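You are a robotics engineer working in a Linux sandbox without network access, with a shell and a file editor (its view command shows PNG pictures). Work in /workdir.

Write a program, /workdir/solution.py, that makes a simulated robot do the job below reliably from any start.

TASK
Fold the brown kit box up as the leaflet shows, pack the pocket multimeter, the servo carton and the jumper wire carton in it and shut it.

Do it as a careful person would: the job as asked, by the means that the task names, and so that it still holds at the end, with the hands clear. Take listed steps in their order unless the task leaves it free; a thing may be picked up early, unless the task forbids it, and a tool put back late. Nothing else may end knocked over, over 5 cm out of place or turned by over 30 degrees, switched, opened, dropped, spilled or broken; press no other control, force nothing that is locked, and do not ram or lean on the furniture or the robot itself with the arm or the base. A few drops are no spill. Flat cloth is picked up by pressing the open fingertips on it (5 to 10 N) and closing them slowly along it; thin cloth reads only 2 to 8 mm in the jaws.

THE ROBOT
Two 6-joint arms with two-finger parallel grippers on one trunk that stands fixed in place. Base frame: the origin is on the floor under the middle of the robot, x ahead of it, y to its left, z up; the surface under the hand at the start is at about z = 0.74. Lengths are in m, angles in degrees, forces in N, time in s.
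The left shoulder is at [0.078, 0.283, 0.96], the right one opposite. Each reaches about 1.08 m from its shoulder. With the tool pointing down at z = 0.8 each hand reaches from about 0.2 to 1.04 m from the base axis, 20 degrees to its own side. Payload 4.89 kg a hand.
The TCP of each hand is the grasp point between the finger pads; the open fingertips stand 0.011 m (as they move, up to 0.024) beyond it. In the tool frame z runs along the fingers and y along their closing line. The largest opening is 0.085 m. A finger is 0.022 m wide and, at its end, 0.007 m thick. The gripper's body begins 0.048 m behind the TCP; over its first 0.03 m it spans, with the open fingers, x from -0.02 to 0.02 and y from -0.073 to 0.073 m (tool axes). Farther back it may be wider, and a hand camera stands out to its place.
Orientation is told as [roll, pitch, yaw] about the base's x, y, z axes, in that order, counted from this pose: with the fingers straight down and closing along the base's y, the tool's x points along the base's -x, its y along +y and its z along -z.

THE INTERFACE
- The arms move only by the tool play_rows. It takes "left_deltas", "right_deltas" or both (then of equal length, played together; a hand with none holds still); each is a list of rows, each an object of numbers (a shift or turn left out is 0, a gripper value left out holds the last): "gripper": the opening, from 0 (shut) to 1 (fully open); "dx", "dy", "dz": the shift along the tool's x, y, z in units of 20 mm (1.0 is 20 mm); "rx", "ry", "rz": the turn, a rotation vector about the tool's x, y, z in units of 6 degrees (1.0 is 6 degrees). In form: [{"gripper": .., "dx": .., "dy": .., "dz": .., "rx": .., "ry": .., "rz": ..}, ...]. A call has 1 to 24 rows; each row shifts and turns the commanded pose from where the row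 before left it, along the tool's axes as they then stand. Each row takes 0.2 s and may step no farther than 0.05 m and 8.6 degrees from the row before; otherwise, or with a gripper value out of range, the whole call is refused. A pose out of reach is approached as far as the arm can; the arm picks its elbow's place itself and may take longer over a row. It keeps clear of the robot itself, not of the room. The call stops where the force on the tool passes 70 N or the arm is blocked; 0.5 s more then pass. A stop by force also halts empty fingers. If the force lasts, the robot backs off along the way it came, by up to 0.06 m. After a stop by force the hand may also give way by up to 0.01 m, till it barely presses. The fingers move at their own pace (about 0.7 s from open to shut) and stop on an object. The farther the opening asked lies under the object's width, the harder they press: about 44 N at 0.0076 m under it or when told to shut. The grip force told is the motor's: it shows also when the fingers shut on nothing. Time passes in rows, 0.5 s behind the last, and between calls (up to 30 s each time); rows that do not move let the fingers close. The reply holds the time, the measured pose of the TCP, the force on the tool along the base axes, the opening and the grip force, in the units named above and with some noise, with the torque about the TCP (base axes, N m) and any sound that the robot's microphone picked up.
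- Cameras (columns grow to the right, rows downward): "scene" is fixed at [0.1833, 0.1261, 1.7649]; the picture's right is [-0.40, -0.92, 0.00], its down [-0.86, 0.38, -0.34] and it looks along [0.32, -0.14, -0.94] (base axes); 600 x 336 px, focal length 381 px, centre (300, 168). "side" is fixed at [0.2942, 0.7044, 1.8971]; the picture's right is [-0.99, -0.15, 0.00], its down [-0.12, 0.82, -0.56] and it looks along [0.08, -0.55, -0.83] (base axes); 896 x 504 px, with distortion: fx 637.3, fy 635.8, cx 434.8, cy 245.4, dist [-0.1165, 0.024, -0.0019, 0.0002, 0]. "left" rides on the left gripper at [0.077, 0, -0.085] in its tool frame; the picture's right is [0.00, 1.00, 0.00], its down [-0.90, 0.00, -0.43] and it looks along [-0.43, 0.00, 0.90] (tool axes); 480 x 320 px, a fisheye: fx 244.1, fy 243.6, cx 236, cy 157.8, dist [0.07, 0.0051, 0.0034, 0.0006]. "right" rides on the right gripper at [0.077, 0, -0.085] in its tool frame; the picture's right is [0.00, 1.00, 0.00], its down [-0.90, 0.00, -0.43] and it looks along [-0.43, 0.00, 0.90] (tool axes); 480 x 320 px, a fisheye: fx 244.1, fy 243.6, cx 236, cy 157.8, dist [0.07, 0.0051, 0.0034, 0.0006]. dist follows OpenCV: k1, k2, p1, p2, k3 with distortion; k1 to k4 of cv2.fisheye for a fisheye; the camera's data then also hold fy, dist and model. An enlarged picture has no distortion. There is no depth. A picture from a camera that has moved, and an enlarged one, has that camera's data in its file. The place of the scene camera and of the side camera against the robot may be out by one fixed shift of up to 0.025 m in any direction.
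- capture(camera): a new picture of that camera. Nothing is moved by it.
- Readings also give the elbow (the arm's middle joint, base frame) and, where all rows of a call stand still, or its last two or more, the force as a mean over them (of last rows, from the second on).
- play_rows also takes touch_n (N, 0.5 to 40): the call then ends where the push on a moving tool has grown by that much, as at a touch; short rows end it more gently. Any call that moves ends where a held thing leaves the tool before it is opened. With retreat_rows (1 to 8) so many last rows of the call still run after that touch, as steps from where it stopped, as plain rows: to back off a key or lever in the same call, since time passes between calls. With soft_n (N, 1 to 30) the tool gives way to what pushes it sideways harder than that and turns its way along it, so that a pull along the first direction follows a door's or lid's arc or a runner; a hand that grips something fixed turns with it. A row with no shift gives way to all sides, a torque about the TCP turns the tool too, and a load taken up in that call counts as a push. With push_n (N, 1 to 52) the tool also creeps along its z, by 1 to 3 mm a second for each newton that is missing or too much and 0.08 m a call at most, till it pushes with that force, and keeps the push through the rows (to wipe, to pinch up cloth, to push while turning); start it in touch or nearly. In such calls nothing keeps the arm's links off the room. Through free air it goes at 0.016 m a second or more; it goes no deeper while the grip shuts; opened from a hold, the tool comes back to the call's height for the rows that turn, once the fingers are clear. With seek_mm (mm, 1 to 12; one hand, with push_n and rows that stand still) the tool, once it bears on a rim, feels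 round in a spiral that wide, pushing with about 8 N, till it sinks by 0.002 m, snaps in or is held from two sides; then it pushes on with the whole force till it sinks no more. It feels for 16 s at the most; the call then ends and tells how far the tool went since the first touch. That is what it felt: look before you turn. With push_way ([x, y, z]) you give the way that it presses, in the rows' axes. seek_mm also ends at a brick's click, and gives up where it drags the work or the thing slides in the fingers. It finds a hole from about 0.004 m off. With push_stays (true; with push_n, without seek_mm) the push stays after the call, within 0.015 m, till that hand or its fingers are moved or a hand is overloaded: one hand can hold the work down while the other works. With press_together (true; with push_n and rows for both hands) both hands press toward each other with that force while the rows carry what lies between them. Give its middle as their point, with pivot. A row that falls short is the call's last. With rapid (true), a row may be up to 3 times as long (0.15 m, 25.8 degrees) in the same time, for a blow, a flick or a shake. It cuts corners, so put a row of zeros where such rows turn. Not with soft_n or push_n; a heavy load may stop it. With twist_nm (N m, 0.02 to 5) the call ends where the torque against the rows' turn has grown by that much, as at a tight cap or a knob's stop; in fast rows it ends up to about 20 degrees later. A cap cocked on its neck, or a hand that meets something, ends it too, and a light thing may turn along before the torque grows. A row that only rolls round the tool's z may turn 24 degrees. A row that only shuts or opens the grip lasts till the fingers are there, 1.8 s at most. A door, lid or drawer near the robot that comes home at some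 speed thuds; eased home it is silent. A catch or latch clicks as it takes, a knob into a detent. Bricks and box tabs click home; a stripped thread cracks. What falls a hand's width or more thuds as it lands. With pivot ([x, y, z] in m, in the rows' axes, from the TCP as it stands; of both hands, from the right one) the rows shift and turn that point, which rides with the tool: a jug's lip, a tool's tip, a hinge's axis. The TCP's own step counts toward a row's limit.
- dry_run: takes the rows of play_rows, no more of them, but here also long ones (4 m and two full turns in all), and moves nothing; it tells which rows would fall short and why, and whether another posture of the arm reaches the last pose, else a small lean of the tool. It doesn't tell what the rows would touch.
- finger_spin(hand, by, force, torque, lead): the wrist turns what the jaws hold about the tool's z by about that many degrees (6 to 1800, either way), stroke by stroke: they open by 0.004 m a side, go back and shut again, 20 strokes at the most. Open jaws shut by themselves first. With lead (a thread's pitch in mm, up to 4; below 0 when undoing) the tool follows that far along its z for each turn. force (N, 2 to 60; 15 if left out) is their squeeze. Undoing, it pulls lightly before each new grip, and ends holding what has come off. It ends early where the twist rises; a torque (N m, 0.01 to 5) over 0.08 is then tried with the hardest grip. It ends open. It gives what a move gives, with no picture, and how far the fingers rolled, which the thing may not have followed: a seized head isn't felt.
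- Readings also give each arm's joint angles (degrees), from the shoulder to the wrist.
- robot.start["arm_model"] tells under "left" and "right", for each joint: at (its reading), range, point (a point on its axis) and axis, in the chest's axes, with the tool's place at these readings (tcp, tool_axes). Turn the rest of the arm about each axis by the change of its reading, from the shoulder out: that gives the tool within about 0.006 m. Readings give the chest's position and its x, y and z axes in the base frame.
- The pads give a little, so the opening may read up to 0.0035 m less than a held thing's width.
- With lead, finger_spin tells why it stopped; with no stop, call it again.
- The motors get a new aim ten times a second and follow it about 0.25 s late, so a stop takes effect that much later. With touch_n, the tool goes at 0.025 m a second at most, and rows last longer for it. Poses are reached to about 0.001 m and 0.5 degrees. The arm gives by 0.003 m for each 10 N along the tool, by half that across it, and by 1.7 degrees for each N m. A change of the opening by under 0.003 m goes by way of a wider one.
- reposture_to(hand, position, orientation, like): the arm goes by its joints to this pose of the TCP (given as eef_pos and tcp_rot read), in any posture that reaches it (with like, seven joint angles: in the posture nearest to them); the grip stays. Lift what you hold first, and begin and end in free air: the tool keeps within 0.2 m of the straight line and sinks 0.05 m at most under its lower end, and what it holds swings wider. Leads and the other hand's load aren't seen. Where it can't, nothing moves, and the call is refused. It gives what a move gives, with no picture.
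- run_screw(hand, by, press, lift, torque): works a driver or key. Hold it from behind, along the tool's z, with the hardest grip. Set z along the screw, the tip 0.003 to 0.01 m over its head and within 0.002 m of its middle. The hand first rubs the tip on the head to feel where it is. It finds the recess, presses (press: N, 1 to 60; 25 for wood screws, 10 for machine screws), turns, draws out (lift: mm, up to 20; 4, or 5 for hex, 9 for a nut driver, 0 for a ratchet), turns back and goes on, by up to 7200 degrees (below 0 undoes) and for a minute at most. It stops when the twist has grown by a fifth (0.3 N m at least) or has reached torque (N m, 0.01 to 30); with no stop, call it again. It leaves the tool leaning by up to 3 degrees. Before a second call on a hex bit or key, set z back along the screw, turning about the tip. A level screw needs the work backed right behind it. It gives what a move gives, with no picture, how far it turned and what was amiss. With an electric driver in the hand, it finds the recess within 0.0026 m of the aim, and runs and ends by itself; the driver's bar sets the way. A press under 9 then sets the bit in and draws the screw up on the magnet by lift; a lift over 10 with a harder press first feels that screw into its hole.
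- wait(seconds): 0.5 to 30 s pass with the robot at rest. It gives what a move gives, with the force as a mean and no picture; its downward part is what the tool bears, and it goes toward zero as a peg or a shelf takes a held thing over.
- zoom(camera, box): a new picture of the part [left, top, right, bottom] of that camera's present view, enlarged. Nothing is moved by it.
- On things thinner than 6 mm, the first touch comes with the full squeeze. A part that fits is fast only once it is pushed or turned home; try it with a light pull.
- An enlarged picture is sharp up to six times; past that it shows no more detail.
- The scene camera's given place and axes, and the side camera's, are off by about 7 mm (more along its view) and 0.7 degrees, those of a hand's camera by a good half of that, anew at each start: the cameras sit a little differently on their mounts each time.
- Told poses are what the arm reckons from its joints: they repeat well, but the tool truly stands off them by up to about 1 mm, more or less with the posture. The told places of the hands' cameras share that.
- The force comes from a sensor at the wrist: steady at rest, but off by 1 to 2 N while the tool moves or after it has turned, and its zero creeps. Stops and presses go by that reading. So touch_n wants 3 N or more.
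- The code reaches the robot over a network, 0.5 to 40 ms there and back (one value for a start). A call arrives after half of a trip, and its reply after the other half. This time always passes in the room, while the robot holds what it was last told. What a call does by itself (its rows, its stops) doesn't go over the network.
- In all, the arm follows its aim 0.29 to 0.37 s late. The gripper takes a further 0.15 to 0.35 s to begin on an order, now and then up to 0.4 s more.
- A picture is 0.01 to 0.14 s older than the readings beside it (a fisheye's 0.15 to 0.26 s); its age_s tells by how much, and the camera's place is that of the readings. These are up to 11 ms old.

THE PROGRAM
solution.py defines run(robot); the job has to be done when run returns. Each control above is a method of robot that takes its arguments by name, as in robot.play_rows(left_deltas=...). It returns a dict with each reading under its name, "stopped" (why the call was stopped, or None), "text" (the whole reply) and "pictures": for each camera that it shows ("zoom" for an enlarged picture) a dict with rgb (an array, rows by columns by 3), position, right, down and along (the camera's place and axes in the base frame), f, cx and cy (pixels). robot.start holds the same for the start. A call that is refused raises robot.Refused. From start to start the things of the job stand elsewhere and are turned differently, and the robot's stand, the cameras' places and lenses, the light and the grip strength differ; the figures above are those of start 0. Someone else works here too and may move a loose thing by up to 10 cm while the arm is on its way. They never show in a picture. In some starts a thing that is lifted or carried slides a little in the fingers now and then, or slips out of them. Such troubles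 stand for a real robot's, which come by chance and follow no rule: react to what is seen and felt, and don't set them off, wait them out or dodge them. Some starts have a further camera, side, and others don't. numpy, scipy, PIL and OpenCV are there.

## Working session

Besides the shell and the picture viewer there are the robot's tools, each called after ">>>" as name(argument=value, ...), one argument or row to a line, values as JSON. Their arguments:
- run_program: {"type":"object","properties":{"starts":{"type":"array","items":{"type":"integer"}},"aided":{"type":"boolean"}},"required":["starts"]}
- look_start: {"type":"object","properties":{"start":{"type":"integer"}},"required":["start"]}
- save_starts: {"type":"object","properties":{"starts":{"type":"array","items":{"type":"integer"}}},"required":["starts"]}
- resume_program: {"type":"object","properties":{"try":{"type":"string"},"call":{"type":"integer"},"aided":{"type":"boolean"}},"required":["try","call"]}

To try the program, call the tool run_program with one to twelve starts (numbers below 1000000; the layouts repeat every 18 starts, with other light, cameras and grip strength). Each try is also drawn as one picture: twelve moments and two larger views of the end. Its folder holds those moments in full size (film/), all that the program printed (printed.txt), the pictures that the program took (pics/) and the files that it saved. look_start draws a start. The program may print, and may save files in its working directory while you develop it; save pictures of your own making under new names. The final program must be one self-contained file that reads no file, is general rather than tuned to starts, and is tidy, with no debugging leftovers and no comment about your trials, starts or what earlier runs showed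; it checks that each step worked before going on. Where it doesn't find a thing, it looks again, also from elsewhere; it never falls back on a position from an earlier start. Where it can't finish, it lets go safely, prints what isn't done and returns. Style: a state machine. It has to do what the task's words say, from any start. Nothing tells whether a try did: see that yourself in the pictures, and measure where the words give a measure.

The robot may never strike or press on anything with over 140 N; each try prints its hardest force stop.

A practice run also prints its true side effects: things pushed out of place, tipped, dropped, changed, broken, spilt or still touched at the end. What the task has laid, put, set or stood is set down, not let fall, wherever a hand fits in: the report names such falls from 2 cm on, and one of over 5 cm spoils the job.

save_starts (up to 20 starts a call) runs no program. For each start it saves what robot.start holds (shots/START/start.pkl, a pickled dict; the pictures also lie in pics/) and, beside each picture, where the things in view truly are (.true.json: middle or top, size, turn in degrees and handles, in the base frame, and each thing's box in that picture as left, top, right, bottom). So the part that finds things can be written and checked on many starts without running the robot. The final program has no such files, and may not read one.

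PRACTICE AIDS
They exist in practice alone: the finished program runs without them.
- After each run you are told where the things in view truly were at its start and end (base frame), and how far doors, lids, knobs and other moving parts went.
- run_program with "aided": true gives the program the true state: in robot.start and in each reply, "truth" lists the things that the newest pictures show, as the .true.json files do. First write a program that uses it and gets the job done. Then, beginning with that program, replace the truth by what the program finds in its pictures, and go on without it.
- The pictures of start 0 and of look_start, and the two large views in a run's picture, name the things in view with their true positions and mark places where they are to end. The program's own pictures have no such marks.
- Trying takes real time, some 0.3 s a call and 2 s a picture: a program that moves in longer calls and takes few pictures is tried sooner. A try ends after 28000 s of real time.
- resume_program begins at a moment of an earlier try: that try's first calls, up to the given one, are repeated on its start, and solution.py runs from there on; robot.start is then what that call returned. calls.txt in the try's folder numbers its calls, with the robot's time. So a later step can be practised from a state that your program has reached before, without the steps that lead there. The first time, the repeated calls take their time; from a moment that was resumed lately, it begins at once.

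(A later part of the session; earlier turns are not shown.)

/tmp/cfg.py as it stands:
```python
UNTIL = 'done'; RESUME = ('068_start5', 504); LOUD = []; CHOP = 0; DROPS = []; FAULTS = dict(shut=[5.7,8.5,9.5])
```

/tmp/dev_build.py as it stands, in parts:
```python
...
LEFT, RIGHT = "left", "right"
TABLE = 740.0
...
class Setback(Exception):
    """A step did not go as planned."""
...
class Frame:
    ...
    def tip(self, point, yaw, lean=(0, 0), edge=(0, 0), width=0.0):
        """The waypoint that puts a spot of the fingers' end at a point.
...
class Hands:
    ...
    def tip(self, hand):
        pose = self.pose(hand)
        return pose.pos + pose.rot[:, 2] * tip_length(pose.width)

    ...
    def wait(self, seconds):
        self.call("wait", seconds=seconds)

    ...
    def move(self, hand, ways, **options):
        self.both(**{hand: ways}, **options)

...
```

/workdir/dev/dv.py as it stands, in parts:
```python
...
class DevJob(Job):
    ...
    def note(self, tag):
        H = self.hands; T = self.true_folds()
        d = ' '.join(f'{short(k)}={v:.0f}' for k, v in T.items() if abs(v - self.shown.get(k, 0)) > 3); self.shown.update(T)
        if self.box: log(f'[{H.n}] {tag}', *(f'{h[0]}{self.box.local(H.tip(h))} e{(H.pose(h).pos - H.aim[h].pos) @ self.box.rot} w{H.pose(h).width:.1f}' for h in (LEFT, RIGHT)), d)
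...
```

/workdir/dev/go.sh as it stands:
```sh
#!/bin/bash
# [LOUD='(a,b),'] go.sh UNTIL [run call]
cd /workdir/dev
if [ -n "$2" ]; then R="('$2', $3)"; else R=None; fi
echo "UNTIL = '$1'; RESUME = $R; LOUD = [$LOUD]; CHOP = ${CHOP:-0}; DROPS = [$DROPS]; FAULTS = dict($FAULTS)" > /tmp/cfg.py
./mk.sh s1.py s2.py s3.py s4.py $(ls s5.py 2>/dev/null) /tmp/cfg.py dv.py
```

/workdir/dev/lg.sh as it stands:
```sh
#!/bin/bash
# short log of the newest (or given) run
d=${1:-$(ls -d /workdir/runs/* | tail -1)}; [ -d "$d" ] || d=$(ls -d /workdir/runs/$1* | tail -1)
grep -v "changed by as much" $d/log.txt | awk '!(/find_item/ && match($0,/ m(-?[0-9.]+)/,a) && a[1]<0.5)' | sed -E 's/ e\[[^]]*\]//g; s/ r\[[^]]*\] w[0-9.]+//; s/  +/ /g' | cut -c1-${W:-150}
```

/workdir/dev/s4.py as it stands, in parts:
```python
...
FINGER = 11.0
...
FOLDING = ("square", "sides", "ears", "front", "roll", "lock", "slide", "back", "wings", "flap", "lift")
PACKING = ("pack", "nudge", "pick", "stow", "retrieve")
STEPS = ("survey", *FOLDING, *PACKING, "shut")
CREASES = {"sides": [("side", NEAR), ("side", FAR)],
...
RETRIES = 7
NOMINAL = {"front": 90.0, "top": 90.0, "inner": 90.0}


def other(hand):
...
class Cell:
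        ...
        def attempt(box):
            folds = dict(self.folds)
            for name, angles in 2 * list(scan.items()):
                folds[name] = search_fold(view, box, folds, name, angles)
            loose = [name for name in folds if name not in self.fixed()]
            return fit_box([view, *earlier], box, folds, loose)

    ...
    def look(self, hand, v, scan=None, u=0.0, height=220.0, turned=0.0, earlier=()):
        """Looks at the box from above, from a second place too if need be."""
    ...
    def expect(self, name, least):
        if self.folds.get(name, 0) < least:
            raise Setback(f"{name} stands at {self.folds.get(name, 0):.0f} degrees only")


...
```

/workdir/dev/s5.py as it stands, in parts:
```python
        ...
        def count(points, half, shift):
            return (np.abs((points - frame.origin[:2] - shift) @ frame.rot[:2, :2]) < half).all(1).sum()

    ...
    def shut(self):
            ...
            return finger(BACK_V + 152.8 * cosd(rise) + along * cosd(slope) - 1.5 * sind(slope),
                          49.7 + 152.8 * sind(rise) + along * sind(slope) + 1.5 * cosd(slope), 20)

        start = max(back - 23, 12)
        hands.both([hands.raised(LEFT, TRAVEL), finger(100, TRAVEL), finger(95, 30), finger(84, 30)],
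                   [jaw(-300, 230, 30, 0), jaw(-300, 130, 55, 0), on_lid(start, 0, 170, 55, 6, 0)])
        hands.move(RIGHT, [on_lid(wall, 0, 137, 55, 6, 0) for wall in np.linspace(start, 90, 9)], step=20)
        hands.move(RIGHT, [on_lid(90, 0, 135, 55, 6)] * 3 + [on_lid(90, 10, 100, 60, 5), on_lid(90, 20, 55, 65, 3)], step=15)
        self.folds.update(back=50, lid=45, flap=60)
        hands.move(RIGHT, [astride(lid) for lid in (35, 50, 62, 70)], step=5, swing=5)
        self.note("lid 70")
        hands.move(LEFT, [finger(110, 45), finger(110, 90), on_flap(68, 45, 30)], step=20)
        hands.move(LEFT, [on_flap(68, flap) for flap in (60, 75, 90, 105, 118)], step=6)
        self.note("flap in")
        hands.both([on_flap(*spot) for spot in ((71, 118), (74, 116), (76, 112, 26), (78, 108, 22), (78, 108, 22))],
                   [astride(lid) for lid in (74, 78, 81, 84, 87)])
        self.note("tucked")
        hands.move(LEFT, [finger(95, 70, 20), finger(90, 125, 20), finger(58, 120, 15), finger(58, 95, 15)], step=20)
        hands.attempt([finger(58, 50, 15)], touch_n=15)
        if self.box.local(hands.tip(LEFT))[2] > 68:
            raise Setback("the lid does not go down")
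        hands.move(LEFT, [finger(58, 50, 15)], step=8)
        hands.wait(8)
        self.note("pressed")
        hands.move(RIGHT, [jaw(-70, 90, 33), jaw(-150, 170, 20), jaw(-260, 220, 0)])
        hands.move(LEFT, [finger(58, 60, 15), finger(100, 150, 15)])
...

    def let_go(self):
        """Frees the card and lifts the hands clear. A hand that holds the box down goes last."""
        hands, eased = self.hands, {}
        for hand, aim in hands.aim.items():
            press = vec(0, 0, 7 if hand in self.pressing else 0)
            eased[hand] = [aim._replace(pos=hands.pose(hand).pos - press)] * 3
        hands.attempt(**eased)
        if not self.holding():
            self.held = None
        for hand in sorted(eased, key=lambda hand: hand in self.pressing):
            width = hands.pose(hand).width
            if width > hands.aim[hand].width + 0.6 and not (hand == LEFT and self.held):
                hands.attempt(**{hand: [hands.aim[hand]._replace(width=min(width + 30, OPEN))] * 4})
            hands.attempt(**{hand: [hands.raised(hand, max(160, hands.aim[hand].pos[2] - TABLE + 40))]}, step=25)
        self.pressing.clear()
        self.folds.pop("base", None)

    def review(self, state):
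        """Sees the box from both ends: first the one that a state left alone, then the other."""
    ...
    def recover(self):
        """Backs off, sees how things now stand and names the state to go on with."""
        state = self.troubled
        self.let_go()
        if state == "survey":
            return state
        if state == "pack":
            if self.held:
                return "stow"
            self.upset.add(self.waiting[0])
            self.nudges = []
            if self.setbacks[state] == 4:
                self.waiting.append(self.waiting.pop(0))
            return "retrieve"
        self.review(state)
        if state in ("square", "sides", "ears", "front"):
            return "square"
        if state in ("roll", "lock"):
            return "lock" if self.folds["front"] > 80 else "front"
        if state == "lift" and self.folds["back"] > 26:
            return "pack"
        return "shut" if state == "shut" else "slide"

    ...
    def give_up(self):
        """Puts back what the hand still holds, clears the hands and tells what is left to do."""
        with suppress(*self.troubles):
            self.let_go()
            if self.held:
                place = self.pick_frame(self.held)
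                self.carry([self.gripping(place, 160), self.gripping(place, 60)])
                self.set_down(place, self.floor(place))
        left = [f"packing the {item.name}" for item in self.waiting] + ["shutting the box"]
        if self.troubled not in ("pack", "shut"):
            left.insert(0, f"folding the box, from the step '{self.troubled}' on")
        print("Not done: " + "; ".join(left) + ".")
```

```bash
cd /workdir; cp dev/final_v1.py solution.py; W=140 dev/lg.sh | grep -v "left the tool" | head -60
```

```text
== shut call=505 t=892.7
[508] r box 386,-72,-0.3 m0.88 err [-0. -4.6] 0.3 
[512] SETBACK FAULT l[-0.4 93.5 23.9] w0.0 back=90 lid=46 earFb=90 earNb=90
== recover call=512 t=908.3
[520] l box 387,-60,-0.4 m0.81 err [-1. 2.1] 0.4 back=41 lid=39/22 flap=60/54
[523] r box 386,-60,-0.4 m0.86 err [-0.1 2.1] 0.4 back=48 lid=20/22 flap=60/54
== shut call=523 t=922.6
[526] r box 386,-57,-0.3 m1.00 err [ 0.1 -0.7] 0.3 
[530] lid 70 l[ 0. 93.5 23.6] w0.0 lid=66
[532] flap in l[ 0.1 69.7 75.1] w0.0 flap=110 back=85 lid=72
[533] SETBACK FAULT l[ 0.1 73.1 59.9] w0.0 lid=78
== recover call=533 t=945.1
[540] l box 387,-61,-0.5 m0.84 err [-1.5 2.1] 0.5 back=50 lid=45/42 flap=60/60
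[543] r box 386,-61,-0.5 m0.85 err [-0.5 2. ] 0.5 back=52 lid=45/42 flap=60/60
== shut call=543 t=956.8
[546] r box 386,-59,-0.5 m0.65 err [-0.4 0.5] 0.5 
[550] lid 70 l[-0.1 92.6 23.4] w0.0 lid=74
[552] flap in l[ 0.1 70.1 75.1] w0.0 flap=108
[553] tucked l[-0.2 79.3 54.1] w0.0 flap=93 lid=86
[554] SETBACK FAULT l[ -0.3 101.9 102.5] w0.0 flap=90
== recover call=554 t=982.3
[563] l box 387,-64,-0.5 m0.91 err [0.3 2.8] 0.5 back=0 lid=45/90 flap=60/89 wingN=102/93
[566] r box 387,-63,-1.0 m0.67 err [-0.4 1.5] 1.0 back=109 lid=63/90 flap=62/89
== shut call=566 t=996.9
[569] r box 387,-61,-0.3 m0.60 err [ 0.3 -0.3] 0.3 lid=63/90 flap=62/89
 NOTE 572 ['stopped in row 12 (right hand): the force on the tool passed its limit at 82 N (the readings are from after the stop); the comma
[572] SETBACK a move was stopped: stopped in row 12 (right hand): the force on the tool passed its limit l[-1.9 93.4 23.6] w0.0 lid=94 flap=
== recover call=572 t=1012.1
[579] l box 390,-94,-1.4 m1.00 err [-1.5 2. ] 0.4 back=97 lid=77/95 flap=75/85
[582] r box 390,-94,-1.5 m0.98 err [-0.9 1.9] 0.5 back=96 lid=79/95 flap=75/85 wingN=102/93
== shut call=582 t=1025.7
[585] r box 389,-91,-1.2 m0.45 err [-0.2 -1.4] 0.2 lid=79/95 flap=75/85 wingN=102/93
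[588] r box 655,112,2.3 m0.32 err [-274.4 -193.2] -3.3 lid=79/95 flap=75/85 wingN=102/93
[588] SETBACK the box is not to be seen as expected l[ -3.4 132.2 280.1] w0.0 
== recover call=588 t=1031.3
[595] l box 390,-94,-1.5 m0.99 err [-1. 2.] 0.5 back=89 lid=95/95 flap=75/85 wingN=102/93
[598] r box 389,-94,-1.5 m0.96 err [0.1 1.9] 0.5 back=90 lid=95/95 flap=75/85 wingN=102/93
== shut call=598 t=1041.4
[601] r box 389,-90,-1.1 m0.42 err [ 0.1 -1.6] 0.1 flap=75/85 wingN=102/93
[604] r box 652,107,2.6 m0.32 err [-272.3 -187.3] -3.6 flap=75/85 wingN=102/93
[604] SETBACK the box is not to be seen as expected l[ 0.5 99.9 279.8] w0.0 
== recover call=604 t=1047.1
[611] l box 389,-94,-1.3 m0.97 err [0.2 1.9] 0.3 back=89 lid=95/95 flap=75/85 wingN=102/93
[614] r box 389,-94,-1.3 m0.96 err [-0.1 1.9] 0.3 back=89 lid=95/95 flap=75/85 wingN=102/93
== shut call=614 t=1057.0
[617] r box 389,-91,-1.2 m0.43 err [-0.2 -1.1] 0.2 flap=75/85 wingN=102/93
[620] r box 649,105,5.7 m0.34 err [-278.2 -170.3] -6.7 flap=75/85 wingN=102/93
[620] SETBACK the box is not to be seen as expected l[ 0.9 100. 280.3] w0.0 
== recover call=620 t=1062.7
[627] l box 389,-94,-1.3 m0.97 err [0.3 1.6] 0.3 back=89 lid=95/95 flap=75/85 wingN=102/93
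[630] r box 389,-94,-1.3 m0.98 err [0. 1.5] 0.3 back=89 lid=95/95 flap=75/85 wingN=102/93
== shut call=630 t=1072.5
[633] r box 389,-91,-1.1 m0.45 err [-0. -1.1] 0.1 flap=75/85 wingN=102/93
[636] r box 653,109,3.7 m0.39 err [-276.3 -183.1] -4.7 flap=75/85 wingN=102/93
[636] SETBACK the box is not to be seen as expected l[ -0.5 99. 280. ] w0.0 
```

```bash
cd /workdir/dev; python3 - <<'EOF'
s4 = open('s4.py').read(); s5 = open('s5.py').read()
def sub(t, a, b):
    assert t.count(a) == 1, (t.count(a), a)
    return t.replace(a, b)
a = s5.index('        hands.move(LEFT, [finger(95, 70, 20), finger(90, 125, 20)'); b = s5.index('    def let_go(self):')
s5 = s5[:a] + '''        hands.move(LEFT, [finger(95, 70, 20), finger(90, 125, 20)], step=20)
        return "press"

    def press(self):
        """Presses the lid home, with the fingers' edge on the front wall, and sees that it stays."""
        def finger(z):
            return self.box.tip((0, 58, z), -90, (0, 15), (0, -FINGER))

        hands = self.hands
        hands.move(LEFT, [finger(120), finger(95)], step=20)
        hands.attempt([finger(50)], touch_n=15)
        if hands.tip(LEFT)[2] > TABLE + 68:
            raise Setback("the lid does not go down")
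        hands.move(LEFT, [finger(50)], step=8)
        hands.wait(8)
        self.note("pressed")
        aim = hands.aim[RIGHT]
        hands.move(RIGHT, [aim._replace(pos=aim.pos - 70 * aim.rot[:, 2]), self.box.tip((0, -290, 220), 0)])
        hands.move(LEFT, [finger(60), finger(150)])
        hands.wait(3)
        self.check_lid(84)
        return "done"

    def check_lid(self, least):
        self.folds.update(back=90, lid=90, flap=90)
        self.look(LEFT, 70, {"lid": np.arange(30, 93, 4), "flap": (0, 20, 40, 90)}, u=-80)
        self.expect("lid", least)
        self.expect("flap", 60)

''' + s5[b:]
s5 = sub(s5, '''        self.review(state)
''', '''        if state == "press":
            with suppress(Setback):
                self.check_lid(76)
                return state
            self.folds.update(OPEN_LID)
            state = "shut"
        self.review(state)
''')
s5 = sub(s5, 'self.folds.update(back=50, lid=45, flap=60)', 'self.folds.update(OPEN_LID)')
s5 = sub(s5, 'if self.troubled not in ("pack", "shut"):', 'if self.troubled in ("survey", *FOLDING):')
s4 = sub(s4, '*PACKING, "shut")', '*PACKING, "shut", "press")')
s4 = sub(s4, '''NOMINAL = {"front": 90.0, "top": 90.0, "inner": 90.0}
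''', '''NOMINAL = {"front": 90.0, "top": 90.0, "inner": 90.0}
OPEN_LID = {"back": 50.0, "lid": 45.0, "flap": 60.0}
''')
open('s4.py', 'w').write(s4); open('s5.py', 'w').write(s5)
EOF
FAULTS='shut=[8.8],press=[1.3,2]' ./go.sh done 068_start5 504
```

```text
(no output)
```

>>> resume_program(
  try="068_start5",
  call=504,
  aided=true,
)

```text
start 5: the program ran to its end; ended at 1038 s after 130 calls; force stops 0; side effects: none; picture: runs/070_start5/film.png
truly, at the start (base frame, m): brown kit box middle [0.377, -0.204, 0.741], turned -161.0 degrees; pocket multimeter middle [0.279, 0.069, 0.748], turned 25.0 degrees; brown kit box inside top [0.378, -0.206, 0.743], turned -161.0 degrees; servo carton middle [0.275, 0.176, 0.75], turned 152.0 degrees; jumper wire carton middle [0.49, 0.107, 0.748], turned 42.0 degrees; wiring chart middle [0.697, 0.485, 0.915], turned -90.0 degrees; box leaflet middle [0.676, -0.122, 0.873], turned -85.0 degrees; brown kit box left lid wing middle [0.553, -0.365, 0.741], turned to 0.0 degrees (shut 90.0, open 0.0); brown kit box left back ear middle [0.529, -0.264, 0.741], turned to 0.0 degrees (shut 90.0, open 0.0); yellow patch plug middle [0.4, 0.228, 0.746], turned -90.0 degrees; yellow patch plug middle [0.4, 0.318, 0.746], turned -90.0 degrees; brown kit box lid middle [0.443, -0.399, 0.741], turned to 0.0 degrees (shut 90.0, open 0.0); brown kit box left side middle [0.496, -0.164, 0.741], turned to 0.0 degrees (shut 90.0, open 0.0); brown kit box lid flap middle [0.474, -0.49, 0.741], turned to 0.0 degrees (shut 90.0, open 0.0); blue patch plug middle [0.4, 0.373, 0.746], turned -90.0 degrees; brown kit box back wall middle [0.411, -0.304, 0.741], turned to -0.0 degrees (shut 90.0, open 0.0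)
truly, at the end (base frame, m): brown kit box middle [0.386, -0.077, 0.741], turned 180.0 degrees; pocket multimeter middle [0.342, -0.099, 0.751], turned 0.0 degrees; brown kit box inside top [0.386, -0.079, 0.743], turned 180.0 degrees; servo carton middle [0.426, -0.04, 0.753], turned 179.0 degrees; jumper wire carton middle [0.427, -0.109, 0.751], turned 179.0 degrees; brown kit box lid flap middle [0.386, -0.009, 0.802], turned to 91.5 degrees (shut 90.0, open 0.0); brown kit box wall top middle [0.386, 0.001, 0.79], turned to 87.4 degrees (shut 90.0, open 0.0); brown kit box lid middle [0.386, -0.087, 0.805], turned to 81.7 degrees (shut 90.0, open 0.0); brown kit box inner wall middle [0.386, -0.002, 0.766], turned to 91.8 degrees (shut 90.0, open 0.0); brown kit box front wall middle [0.386, 0.005, 0.766], turned to 89.4 degrees (shut 90.0, open 0.0); brown kit box left lid wing middle [0.482, -0.08, 0.788], turned to 93.7 degrees (shut 90.0, open 0.0); brown kit box right lid wing middle [0.29, -0.08, 0.788], turned to 94.5 degrees (shut 90.0, open 0.0); brown kit box left side middle [0.487, -0.078, 0.766], turned to 89.9 degrees (shut 90.0, open 0.0); brown kit box right side middle [0.284, -0.077, 0.766], turned to 89.9 degrees (shut 90.0, open 0.0); brown kit box back wall middle [0.386, -0.16, 0.766], turned to 86.3 degrees (shut 90.0, open 0.0); brown kit box left back ear middle [0.46, -0.156, 0.766], turned to 89.3 degrees (shut 90.0, open 0.0)
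truly, parts that move: brown kit box left lid wing turns from 90 (shut) to 0 (open) degrees: 0 at the start, 0 to 93.9 on the way, 93.7 at the end; brown kit box left back ear turns from 90 (shut) to 0 (open) degrees: 0 at the start, 0 to 90.1 on the way, 89.3 at the end; brown kit box lid turns from 90 (shut) to 0 (open) degrees: 0 at the start, -0.1 to 82.9 on the way, 81.7 at the end; brown kit box left side turns from 90 (shut) to 0 (open) degrees: 0 at the start, 0 to 89.9 on the way, 89.9 at the end; brown kit box lid flap turns from 90 (shut) to 0 (open) degrees: 0 at the start, 0 to 108.9 on the way, 91.5 at the end; brown kit box back wall turns from 90 (shut) to 0 (open) degrees: -0 at the start, -0 to 90.5 on the way, 86.3 at the end; brown kit box wall top turns from 90 (shut) to 0 (open) degrees: 87.5 at the start, 87.4 to 87.5 on the way, 87.4 at the end; brown kit box inner wall turns from 90 (shut) to 0 (open) degrees: 91.7 at the start, 91.7 to 91.8 on the way, 91.8 at the end
shut: FAULT
shut: the box is not to be seen as expected
shut: the box is not to be seen as expected
shut: the box is not to be seen as expected
shut: the box is not to be seen as expected
shut: the box is not to be seen as expected
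shut: the box is not to be seen as expected
shut: the box is not to be seen as expected
Not done: shutting the box.
```

```bash
cd /workdir; cp dev/final_v1.py solution.py; W=140 dev/lg.sh | grep -v "left the tool" | head -50
```

```text
== shut call=505 t=892.7
[508] r box 386,-73,-0.3 m0.89 err [ 0. -4.1] 0.3 
[512] lid 70 l[-0.1 93.5 23.9] w0.0 back=90 lid=67 earFb=90 earNb=90
[514] flap in l[-0.3 70. 75.5] w0.0 flap=109 back=85 lid=73
[515] SETBACK FAULT l[-0.2 78.6 54.9] w0.0 flap=99 lid=83
== recover call=515 t=914.8
[523] l box 388,-79,-0.4 m0.70 err [-2.2 2.2] 0.4 back=0/86 lid=45/82 flap=60/92
[526] r box 387,-85,-0.4 m0.83 err [-0.7 8. ] 0.4 back=102/86 lid=64/82 flap=69/92
== shut call=526 t=930.0
[529] r box 386,-77,-0.3 m0.45 err [-0.1 -0.3] 0.3 back=103/86 lid=64/82 flap=69/92
[532] r box 388,-80,-2.6 m0.15 err [-2.4 3.1] 2.6 back=102/86 lid=64/82 flap=69/92
[532] SETBACK the box is not to be seen as expected l[ -0.2 107.3 280.4] w0.0 
== recover call=532 t=936.0
[539] l box 387,-85,-0.3 m0.88 err [-1. 8.3] 0.3 back=98/86 lid=70/82 flap=64/92
[542] r box 387,-79,-0.4 m0.93 err [-0.9 2.3] 0.4 back=88/86 lid=80/82 flap=65/92
== shut call=542 t=945.8
[545] r box 386,-76,-0.3 m0.42 err [-0.1 -1.1] 0.3 flap=65/92
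[548] r box 541,59,-13.4 m0.40 err [-119.9 -167.9] 13.4 flap=65/92
[548] SETBACK the box is not to be seen as expected l[ -0.2 93.9 280.3] w0.0 
== recover call=548 t=951.5
[555] l box 387,-79,-0.4 m0.95 err [-0.7 2.2] 0.4 back=87/86 lid=81/82 flap=65/92
[558] r box 387,-77,-0.5 m0.49 err [-0.6 0. ] 0.5 back=104/86 lid=82/82 flap=66/92
[561] r box 387,-79,-0.4 m0.95 err [-0.7 2.2] 0.4 back=88/86 lid=80/82 flap=65/92
== shut call=561 t=965.5
[564] r box 386,-76,-0.2 m0.45 err [-0.1 -0.9] 0.2 flap=65/92
[567] r box 543,59,-13.7 m0.43 err [-120. -168.9] 13.7 flap=65/92
[567] SETBACK the box is not to be seen as expected l[ -0. 100.5 279.6] w0.0 
== recover call=567 t=971.4
[574] l box 387,-79,-0.3 m0.95 err [-1. 2.4] 0.3 back=88/86 lid=80/82 flap=65/92
[577] r box 387,-79,-0.4 m0.93 err [-0.9 2.3] 0.4 back=88/86 lid=80/82 flap=65/92
== shut call=577 t=981.1
[580] r box 386,-76,-0.1 m0.43 err [-0.3 -0.8] 0.1 flap=65/92
[583] r box 542,59,-13.3 m0.38 err [-120.9 -168.2] 13.3 flap=65/92
[583] SETBACK the box is not to be seen as expected l[ 0.2 99.6 279.7] w0.0 
== recover call=583 t=986.7
[590] l box 387,-79,-0.3 m0.95 err [-1. 2.2] 0.3 back=88/86 lid=81/82 flap=65/92
[593] r box 387,-79,-0.3 m0.95 err [-0.9 2.2] 0.3 back=88/86 lid=81/82 flap=65/92
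== shut call=593 t=996.5
[596] r box 386,-76,-0.2 m0.43 err [ 0. -1.5] 0.2 flap=65/92
[599] r box 542,58,-13.3 m0.43 err [-120.3 -167.1] 13.3 flap=65/92
[599] SETBACK the box is not to be seen as expected l[ 0.4 100.4 280.4] w0.0 
== recover call=599 t=1002.5
[606] l box 387,-79,-0.3 m0.95 err [-1. 2.1] 0.3 back=88/86 lid=81/82 flap=65/92
[609] r box 387,-79,-0.4 m0.95 err [-0.9 2. ] 0.4 back=88/86 lid=80/82 flap=65/92
== shut call=609 t=1012.4
[612] r box 386,-76,-0.2 m0.43 err [ 0.1 -0.9] 0.2 flap=65/92
[615] r box 543,59,-14.0 m0.42 err [-119. -170.] 14.0 flap=65/92
[615] SETBACK the box is not to be seen as expected l[ -0.8 99.6 279.7] w0.0 
== recover call=615 t=1018.0
[622] l box 387,-79,-0.3 m0.95 err [-1. 2.1] 0.3 back=87/86 lid=81/82 flap=65/92
```

```bash
cd /workdir/dev; ls; wc -l s*.py; cat s5.py
```

```text
arm.py
cam.py
dv.py
e1.py
e2.py
e3.py
e4.py
e5.py
fake.py
fake2.py
fakehook.py
fin.sh
final_v1.py
go.sh
it.py
it2.py
it3.py
it4.py
it5.py
it6.py
it7.py
it8.py
job1.py
lay.py
lg.sh
lg2.sh
lg3.sh
lib0.py
lib1.py
lib2.py
mk.sh
mont.py
r.py
room.py
s1.py
s2.py
s3.py
s4.bak
s4.py
s4.v1
s5.bak
s5.py
s5.v1
s6.py
scan.py
scan2.py
sum.py
t_survey.py
vt.py
  220 s1.py
  292 s2.py
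  154 s3.py
  543 s4.py
  392 s5.py
    4 s6.py
   34 scan.py
   24 scan2.py
    9 sum.py
 1672 total
    def pick_frame(self, item):
        """The one of the item's two grasp frames that suits the left wrist."""
        grasp = self.grasp_frame(item)
        return Frame(grasp.x, grasp.y, wrap(grasp.yaw + 60, 180) - 60)

    def gripping(self, place, z, shift=0.0):
        """The waypoint over a place for the hand that holds an item."""
        across = GRIP[self.held].across
        return place.tip((shift, 0, z), 0, width=across - 4)._replace(width=across - 7)

    def holding(self):
        return self.held and abs(self.hands.pose(LEFT).width - GRIP[self.held].across + 1) <= 4

    def carry(self, ways, **options):
        self.hands.move(LEFT, ways, slips=0, **options)
        if not self.holding():
            raise Setback(f"the {self.held.name} is not between the fingers")

    def set_down(self, place, floor, shift=0.0):
        """Lowers the held item till it touches, lets it go and lifts the hand."""
        hands = self.hands
        hands.attempt([self.gripping(place, floor + 1, shift)], slips=0, touch_n=8)
        if hands.tip(LEFT)[2] > TABLE + floor + 18:
            raise Setback(f"the {self.held.name} met something on its way down")
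        hands.grip(LEFT, GRIP[self.held].across + 9, 5)
        self.held = None
        hands.move(LEFT, [hands.raised(LEFT, 90)], step=20)

    def floor(self, place):
        """The height of what lies under a place: the box's base or the table."""
        u, v, _ = self.box.local(place.origin)
        return CARD if abs(u) < SIDE_U and abs(v) < FRONT_V else 0.0

    def over(self, item, z, width=None):
        """The waypoint for the open jaws over an item."""
        return self.pick_frame(item).tip((0, 0, z), 0, width=width or GRIP[item].across + 14)

    def taken(self):
        """Points of the box's base that the packed items cover."""
        return np.concatenate([np.empty((0, 3)), *self.packed.values()])

    def make_room(self, item, view):
        """The shortest way to draw an item so that the jaws fit round it, or None to leave it.

        The fingers need bare floor and their links must clear the box's walls. After a mishap,
        all that is seen on the table is taken to be as tall as the hand's knuckles.
        """
        frame, grip, inside = self.pick_frame(item), GRIP[item], self.floor(self.items[item]) > 0
        walls = self.box.world(WALLS)[:, :2]
        others = self.box.world(self.taken())[:, :2] if inside else find_clutter(view, item, self.items[item])
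        clutter, body = np.concatenate([walls, others]), (grip.along / 2, grip.across / 2)
        zones = [(clutter, (FINGER + 3, body[1] + 24)), (walls, (22, body[1] + (31 if inside else 43)))]
        if item in self.upset and not inside:
            zones.append((others, (24, 80)))

        def count(points, half, shift):
            return (np.abs((points - frame.origin[:2] - shift) @ frame.rot[:2, :2]) < half).all(1).sum()

        def crowding(shift):
            return 10 * sum(count(*zone, shift) for zone in zones)

        least, best = crowding(0) - 35, None
        for angle in range(0, 360, 15):
            way = vec(cosd(angle), sind(angle))
            for length in range(5, 101, 5):
                if length > least or count(clutter, body, length * way) > count(clutter, body, 0) + 2:
                    break
                cost = length + max(crowding(length * way), crowding((length - 5) * way))
                if cost < least:
                    least, best = cost, length * way
        return best

    def pack(self):
        """Looks at the next item from above and decides whether it can be gripped where it lies."""
        if not self.waiting:
            return "shut"
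        item = self.waiting[0]
        for _ in range(3):
            self.hands.move(LEFT, [self.hands.raised(LEFT, 160), self.over(item, 190, OPEN)])
            self.pressing.pop(LEFT, None)
            view, = self.pictures(LEFT)
            if self.confirm(view, item):
                break
            self.items[item] = self.find_loose(item, [view])
        else:
            raise Setback(f"the {item.name} does not lie still")
        if self.floor(self.items[item]) and self.setbacks["pack"] > 2 and self.inspect(item):
            return "pack"
        shift = self.make_room(item, view)
        self.note(f"room {shift}")
        if shift is None or len(self.nudges) >= 3:
            return "pick"
        self.nudges.append(shift)
        return "nudge"

    def drag(self, place, shift, least=0.0):
        """Draws what lies at a place by its top, unless that is lower than least; returns its height.

        Inside the box, the right hand keeps the box from sliding along.
        """
        def finger(share, z):
            return Frame(*place.origin[:2] + share * shift, wrap(place.yaw + 60, 180) - 60).tip((0, 0, z), 0)

        hands, inside = self.hands, self.floor(place) > 0
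        if inside:
            self.box_moved()
            self.pinch_flap(self.folds["back"])
        hands.move(LEFT, [hands.raised(LEFT, 160), finger(0, 160), finger(0, 95)])
        if not hands.attempt([finger(0, 11)], touch_n=6):
            raise Setback("the fingers came down on nothing")
        top = hands.tip(LEFT)[2] - TABLE
        if top > least:
            hands.move(LEFT, [finger(0, top - 3), finger(1, top - 3), finger(1, top + 6)], step=5)
        if inside:
            self.release_flap(self.folds["back"])
        return top

    def nudge(self):
        """Draws the item to where the jaws have room. Each try turns the hand the other way."""
        item, shift = self.waiting[0], self.nudges[-1]
        pose = self.items[item]
        self.drag(Frame(pose.x, pose.y, self.grasp_frame(item).yaw + 90 * len(self.nudges)), shift)
        self.items[item] = Frame(*pose.origin[:2] + shift, pose.yaw)
        return "retrieve" if self.floor(pose) else "pack"

    def sweep(self, u, v):
        """Passes the fingers just over the front wall, to push off what leans on it."""
        def finger(out, z):
            return self.box.tip((u, 78 + np.sign(v - 78) * out, z), -180)

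        self.hands.move(LEFT, [self.hands.raised(LEFT, 160), finger(-60, 160), finger(-60, 80)])
        self.hands.attempt([finger(-60, 56), finger(abs(v - 78) + 25, 56)], touch_n=12)

    def topple(self, u, v):
        """Draws an item that stands on edge to where a finger fits behind it, and tips it over."""
        away = 1 if 78 < v < 150 or v < 0 else -1

        def finger(out, z):
            return self.box.tip((u, v + away * out, z), -180)

        place = Frame(*self.box.world((u, v, 0))[:2], self.box.yaw)
        flat = self.floor(place) + self.waiting[0].size[2]
        top = self.drag(place, 35 * away * self.box.rot[:2, 1], flat + 3)
        if top > 32:
            self.hands.move(LEFT, [finger(5, top + 6)])
            self.hands.attempt([finger(5, top - 14), finger(22, top - 14), finger(60, top)], touch_n=12)

    def retrieve(self):
        """Looks for the item from over the front wall, and lays it flat if it has fallen badly.

        Each setback makes the look of an item that seems to lie flat count for less.
        """
        item = self.waiting[0]
        for remedy in (self.sweep, self.topple, None):
            view = self.look(LEFT, 78, u=50, turned=90)
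            find = self.search(view, item)
            if find.match > SURE:
                self.items[item] = find.pose
            paint = find_paint(view, item, self.box.world((0, 70, 0)), 120)
            if find.match > 0.7 + 0.025 * self.setbacks["pack"] or paint is None or remedy is None:
                return "pack"
            u, v, _ = self.box.local(paint)
            self.note(f"{remedy.__name__} {u:.0f} {v:.0f}")
            remedy(u, v)

    def pick(self):
        """Takes a close look at the item, unless the box's walls hide it, grips it and lifts it."""
        hands, item = self.hands, self.waiting[0]
        floor = self.floor(self.items[item])
        hands.move(LEFT, [self.over(item, 160), self.over(item, 70)])
        if not (floor or self.confirm(*self.pictures(LEFT), item)):
            raise Setback(f"the {item.name} is no longer under the hand")
        hands.move(LEFT, [self.over(item, 70), self.over(item, 32)])
        z = floor + 3
        if hands.attempt([self.over(item, z)], touch_n=8):
            z = hands.tip(LEFT)[2] - TABLE + 1
        if z > floor + item.size[2] - 8:
            raise Setback(f"a finger met something beside the {item.name}")
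        self.held = item
        self.carry([self.gripping(self.pick_frame(item), z)] * 7)
        self.carry([self.gripping(self.pick_frame(item), CARRY)], step=25)
        return "stow"

    def free_slot(self, item):
        """The place nearest to an item's own slot that leaves room for it and for the fingers."""
        grip, taken = GRIP[item], self.taken()[:, :2]
        places = [(u, v, yaw) for u in range(-48, 49, 3) for v in range(-33, 37, 3) for yaw in (0, -90)]
        for u, v, yaw in sorted(places, key=lambda place: np.linalg.norm(vec(*place) - grip.slot)):
            thing, jaws = vec(grip.along, grip.across) / 2, vec(16, grip.across / 2 + 20)
            if yaw:
                thing, jaws = thing[::-1], jaws[::-1]
            gaps = np.abs(taken - (u, v))
            if (abs(u) + thing[0] <= 86 and -70 <= v - thing[1] and v + thing[1] <= 56
                    and abs(u) + jaws[0] <= 93 and abs(v + 2) + jaws[1] <= 69
                    and not (gaps < thing + 6).all(1).any() and not (gaps < jaws).all(1).any()):
                return Frame(*self.box.world((u, v, 0))[:2], self.box.yaw + yaw)
        raise Setback(f"there is no room for the {item.name}")

    def in_place(self, pose):
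        return np.linalg.norm(pose.origin - self.box.origin) < 9 and abs(wrap(pose.yaw - self.box.yaw)) < 3

    def box_moved(self):
        """Looks from behind the lid. Small differences are put down to that view's slant."""
        known = self.box
        self.look(RIGHT, -290, height=300)
        if self.in_place(known):
            self.box = known
        return self.box is not known

    def stow(self):
        """Carries the item over its slot, sets it down there and sees that it lies inside."""
        item, slot = self.held, self.free_slot(self.held)
        self.carry([self.gripping(slot, CARRY)], step=35)
        view, = self.pictures(LEFT)
        sighting = self.read_box(view, {})
        if not (sighting.match > 0.7 and self.in_place(sighting.box)) and self.box_moved():
            return "stow"
        hanging = Frame(slot.x, slot.y, slot.yaw + self.items[item].yaw - self.pick_frame(item).yaw)
        find = find_held(view, item, hanging, slot.rot[:2, 0], CARRY - 3)
        shift = -slot.local(find.pose.origin)[0] if find.match > FOUND else 0.0
        self.carry([self.gripping(slot, CARRY, shift)])
        self.set_down(slot, CARD, shift)
        if not self.inspect(item):
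            raise Setback(f"the {item.name} does not lie in the box as it should")
        return "pack"

    def inspect(self, item):
        """Ticks off the items that are seen in the box, clear of where the wings and the flap go."""
        view = self.look(LEFT, 5, height=170)
        for thing in (*self.packed, item):
            find = self.spot(view, thing, self.box.origin, 85, CARD)
            if find.match > LIKELY:
                self.items[thing] = find.pose
                self.packed[thing] = points = self.box.local(self.footprint(thing))
                if np.abs(points[:, 0]).max() > 92 or points[:, 1].min() < -79 or points[:, 1].max() > 64:
                    del self.packed[thing]
        self.waiting = [thing for thing in dict.fromkeys((*self.waiting, *ITEMS)) if thing not in self.packed]
        if item in self.packed:
            self.setbacks["pack"], self.nudges = 0, []
        return item in self.packed

    def shut(self):
        """Leaflet step 8. The right hand brings the lid over, the left tucks the flap in."""
        hands = self.hands
        self.box_moved()
        back, bent = self.folds["back"], max(self.folds.get("lid", 0), 0)

        def finger(v, z, lean=35):
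            return self.box.tip((0, v, z), -90, (0, lean), (0, -FINGER))

        def jaw(v, z, lean, width=60):
            return self.box.tip((0, v, z), 0, (0, -lean), (0, width / 2), width)

        def on_lid(wall, lid, along, lean, gap=1.5, width=60):
            slope = wall + max(lid, bent)
            return jaw(BACK_V - 48.2 * cosd(wall) - along * cosd(slope) - gap * sind(slope),
                       1.5 + 48.2 * sind(wall) + along * sind(slope) - gap * cosd(slope), lean, width)

        def astride(lid):
            return on_lid(90, lid, 50, np.degrees(np.arccos((50 * sind(lid) - 1.5 * cosd(lid) + 1.5) / 60)))

        def on_flap(lid, flap, along=28):
            rise, slope = 90 - lid, 90 - lid - flap
            return finger(BACK_V + 152.8 * cosd(rise) + along * cosd(slope) - 1.5 * sind(slope),
                          49.7 + 152.8 * sind(rise) + along * sind(slope) + 1.5 * cosd(slope), 20)

        start = max(back - 23, 12)
        hands.both([hands.raised(LEFT, TRAVEL), finger(100, TRAVEL), finger(95, 30), finger(84, 30)],
                   [jaw(-300, 230, 30, 0), jaw(-300, 130, 55, 0), on_lid(start, 0, 170, 55, 6, 0)])
        hands.move(RIGHT, [on_lid(wall, 0, 137, 55, 6, 0) for wall in np.linspace(start, 90, 9)], step=20)
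        hands.move(RIGHT, [on_lid(90, 0, 135, 55, 6)] * 3 + [on_lid(90, 10, 100, 60, 5), on_lid(90, 20, 55, 65, 3)], step=15)
        self.folds.update(OPEN_LID)
        hands.move(RIGHT, [astride(lid) for lid in (35, 50, 62, 70)], step=5, swing=5)
        self.note("lid 70")
        hands.move(LEFT, [finger(110, 45), finger(110, 90), on_flap(68, 45, 30)], step=20)
        hands.move(LEFT, [on_flap(68, flap) for flap in (60, 75, 90, 105, 118)], step=6)
        self.note("flap in")
        hands.both([on_flap(*spot) for spot in ((71, 118), (74, 116), (76, 112, 26), (78, 108, 22), (78, 108, 22))],
                   [astride(lid) for lid in (74, 78, 81, 84, 87)])
        self.note("tucked")
        hands.move(LEFT, [finger(95, 70, 20), finger(90, 125, 20)], step=20)
        return "press"

    def press(self):
        """Presses the lid home, with the fingers' edge on the front wall, and sees that it stays."""
        def finger(z):
            return self.box.tip((0, 58, z), -90, (0, 15), (0, -FINGER))

        hands = self.hands
        hands.move(LEFT, [finger(120), finger(95)], step=20)
        hands.attempt([finger(50)], touch_n=15)
        if hands.tip(LEFT)[2] > TABLE + 68:
            raise Setback("the lid does not go down")
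        hands.move(LEFT, [finger(50)], step=8)
        hands.wait(8)
        self.note("pressed")
        aim = hands.aim[RIGHT]
        hands.move(RIGHT, [aim._replace(pos=aim.pos - 70 * aim.rot[:, 2]), self.box.tip((0, -290, 220), 0)])
        hands.move(LEFT, [finger(60), finger(150)])
        hands.wait(3)
        self.check_lid(84)
        return "done"

    def check_lid(self, least):
        self.folds.update(back=90, lid=90, flap=90)
        self.look(LEFT, 70, {"lid": np.arange(30, 93, 4), "flap": (0, 20, 40, 90)}, u=-80)
        self.expect("lid", least)
        self.expect("flap", 60)

    def let_go(self):
        """Frees the card and lifts the hands clear. A hand that holds the box down goes last."""
        hands, eased = self.hands, {}
        for hand, aim in hands.aim.items():
            press = vec(0, 0, 7 if hand in self.pressing else 0)
            eased[hand] = [aim._replace(pos=hands.pose(hand).pos - press)] * 3
        hands.attempt(**eased)
        if not self.holding():
            self.held = None
        for hand in sorted(eased, key=lambda hand: hand in self.pressing):
            width = hands.pose(hand).width
            if width > hands.aim[hand].width + 0.6 and not (hand == LEFT and self.held):
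                hands.attempt(**{hand: [hands.aim[hand]._replace(width=min(width + 30, OPEN))] * 4})
            hands.attempt(**{hand: [hands.raised(hand, max(160, hands.aim[hand].pos[2] - TABLE + 40))]}, step=25)
        self.pressing.clear()
        self.folds.pop("base", None)

    def review(self, state):
        """Sees the box from both ends: first the one that a state left alone, then the other."""
        ends = [(RIGHT, -290), (LEFT, 100)]
        if STEPS.index(state) > STEPS.index("slide"):
            ends.reverse()
        scan = {name: np.arange(-40 if name[0] == "ear" else 0, 106, 5) for name in CREASES.get(state, ())}
        self.hands.both(**{hand: [self.box.tip((0, v, 280), 90 if hand == RIGHT else -90)] for hand, v in ends})
        first = self.look(*ends[0], scan, height=280)
        self.look(*ends[1], scan, height=280, earlier=[first])

    def recover(self):
        """Backs off, sees how things now stand and names the state to go on with."""
        state = self.troubled
        self.let_go()
        if state == "survey":
            return state
        if state == "pack":
            if self.held:
                return "stow"
            self.upset.add(self.waiting[0])
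            self.nudges = []
            if self.setbacks[state] == 4:
                self.waiting.append(self.waiting.pop(0))
            return "retrieve"
        if state == "press":
            with suppress(Setback):
                self.check_lid(76)
                return state
            self.folds.update(OPEN_LID)
            state = "shut"
        self.review(state)
        if state in ("square", "sides", "ears", "front"):
            return "square"
        if state in ("roll", "lock"):
            return "lock" if self.folds["front"] > 80 else "front"
        if state == "lift" and self.folds["back"] > 26:
            return "pack"
        return "shut" if state == "shut" else "slide"

    def work(self):
        state = "survey"
        while state != "done":
            try:
                state = getattr(self, state)()
            except self.troubles as trouble:
                print(f"{state}: {trouble}")
                if state != "recover":
                    self.troubled = "pack" if state in PACKING else state
                self.setbacks[self.troubled] += 1
                if self.setbacks[self.troubled] > RETRIES:
                    return self.give_up()
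                state = "recover"
        print("The box is folded, packed and shut.")

    def give_up(self):
        """Puts back what the hand still holds, clears the hands and tells what is left to do."""
        with suppress(*self.troubles):
            self.let_go()
            if self.held:
                place = self.pick_frame(self.held)
                self.carry([self.gripping(place, 160), self.gripping(place, 60)])
                self.set_down(place, self.floor(place))
        left = [f"packing the {item.name}" for item in self.waiting] + ["shutting the box"]
        if self.troubled in ("survey", *FOLDING):
            left.insert(0, f"folding the box, from the step '{self.troubled}' on")
        print("Not done: " + "; ".join(left) + ".")
```

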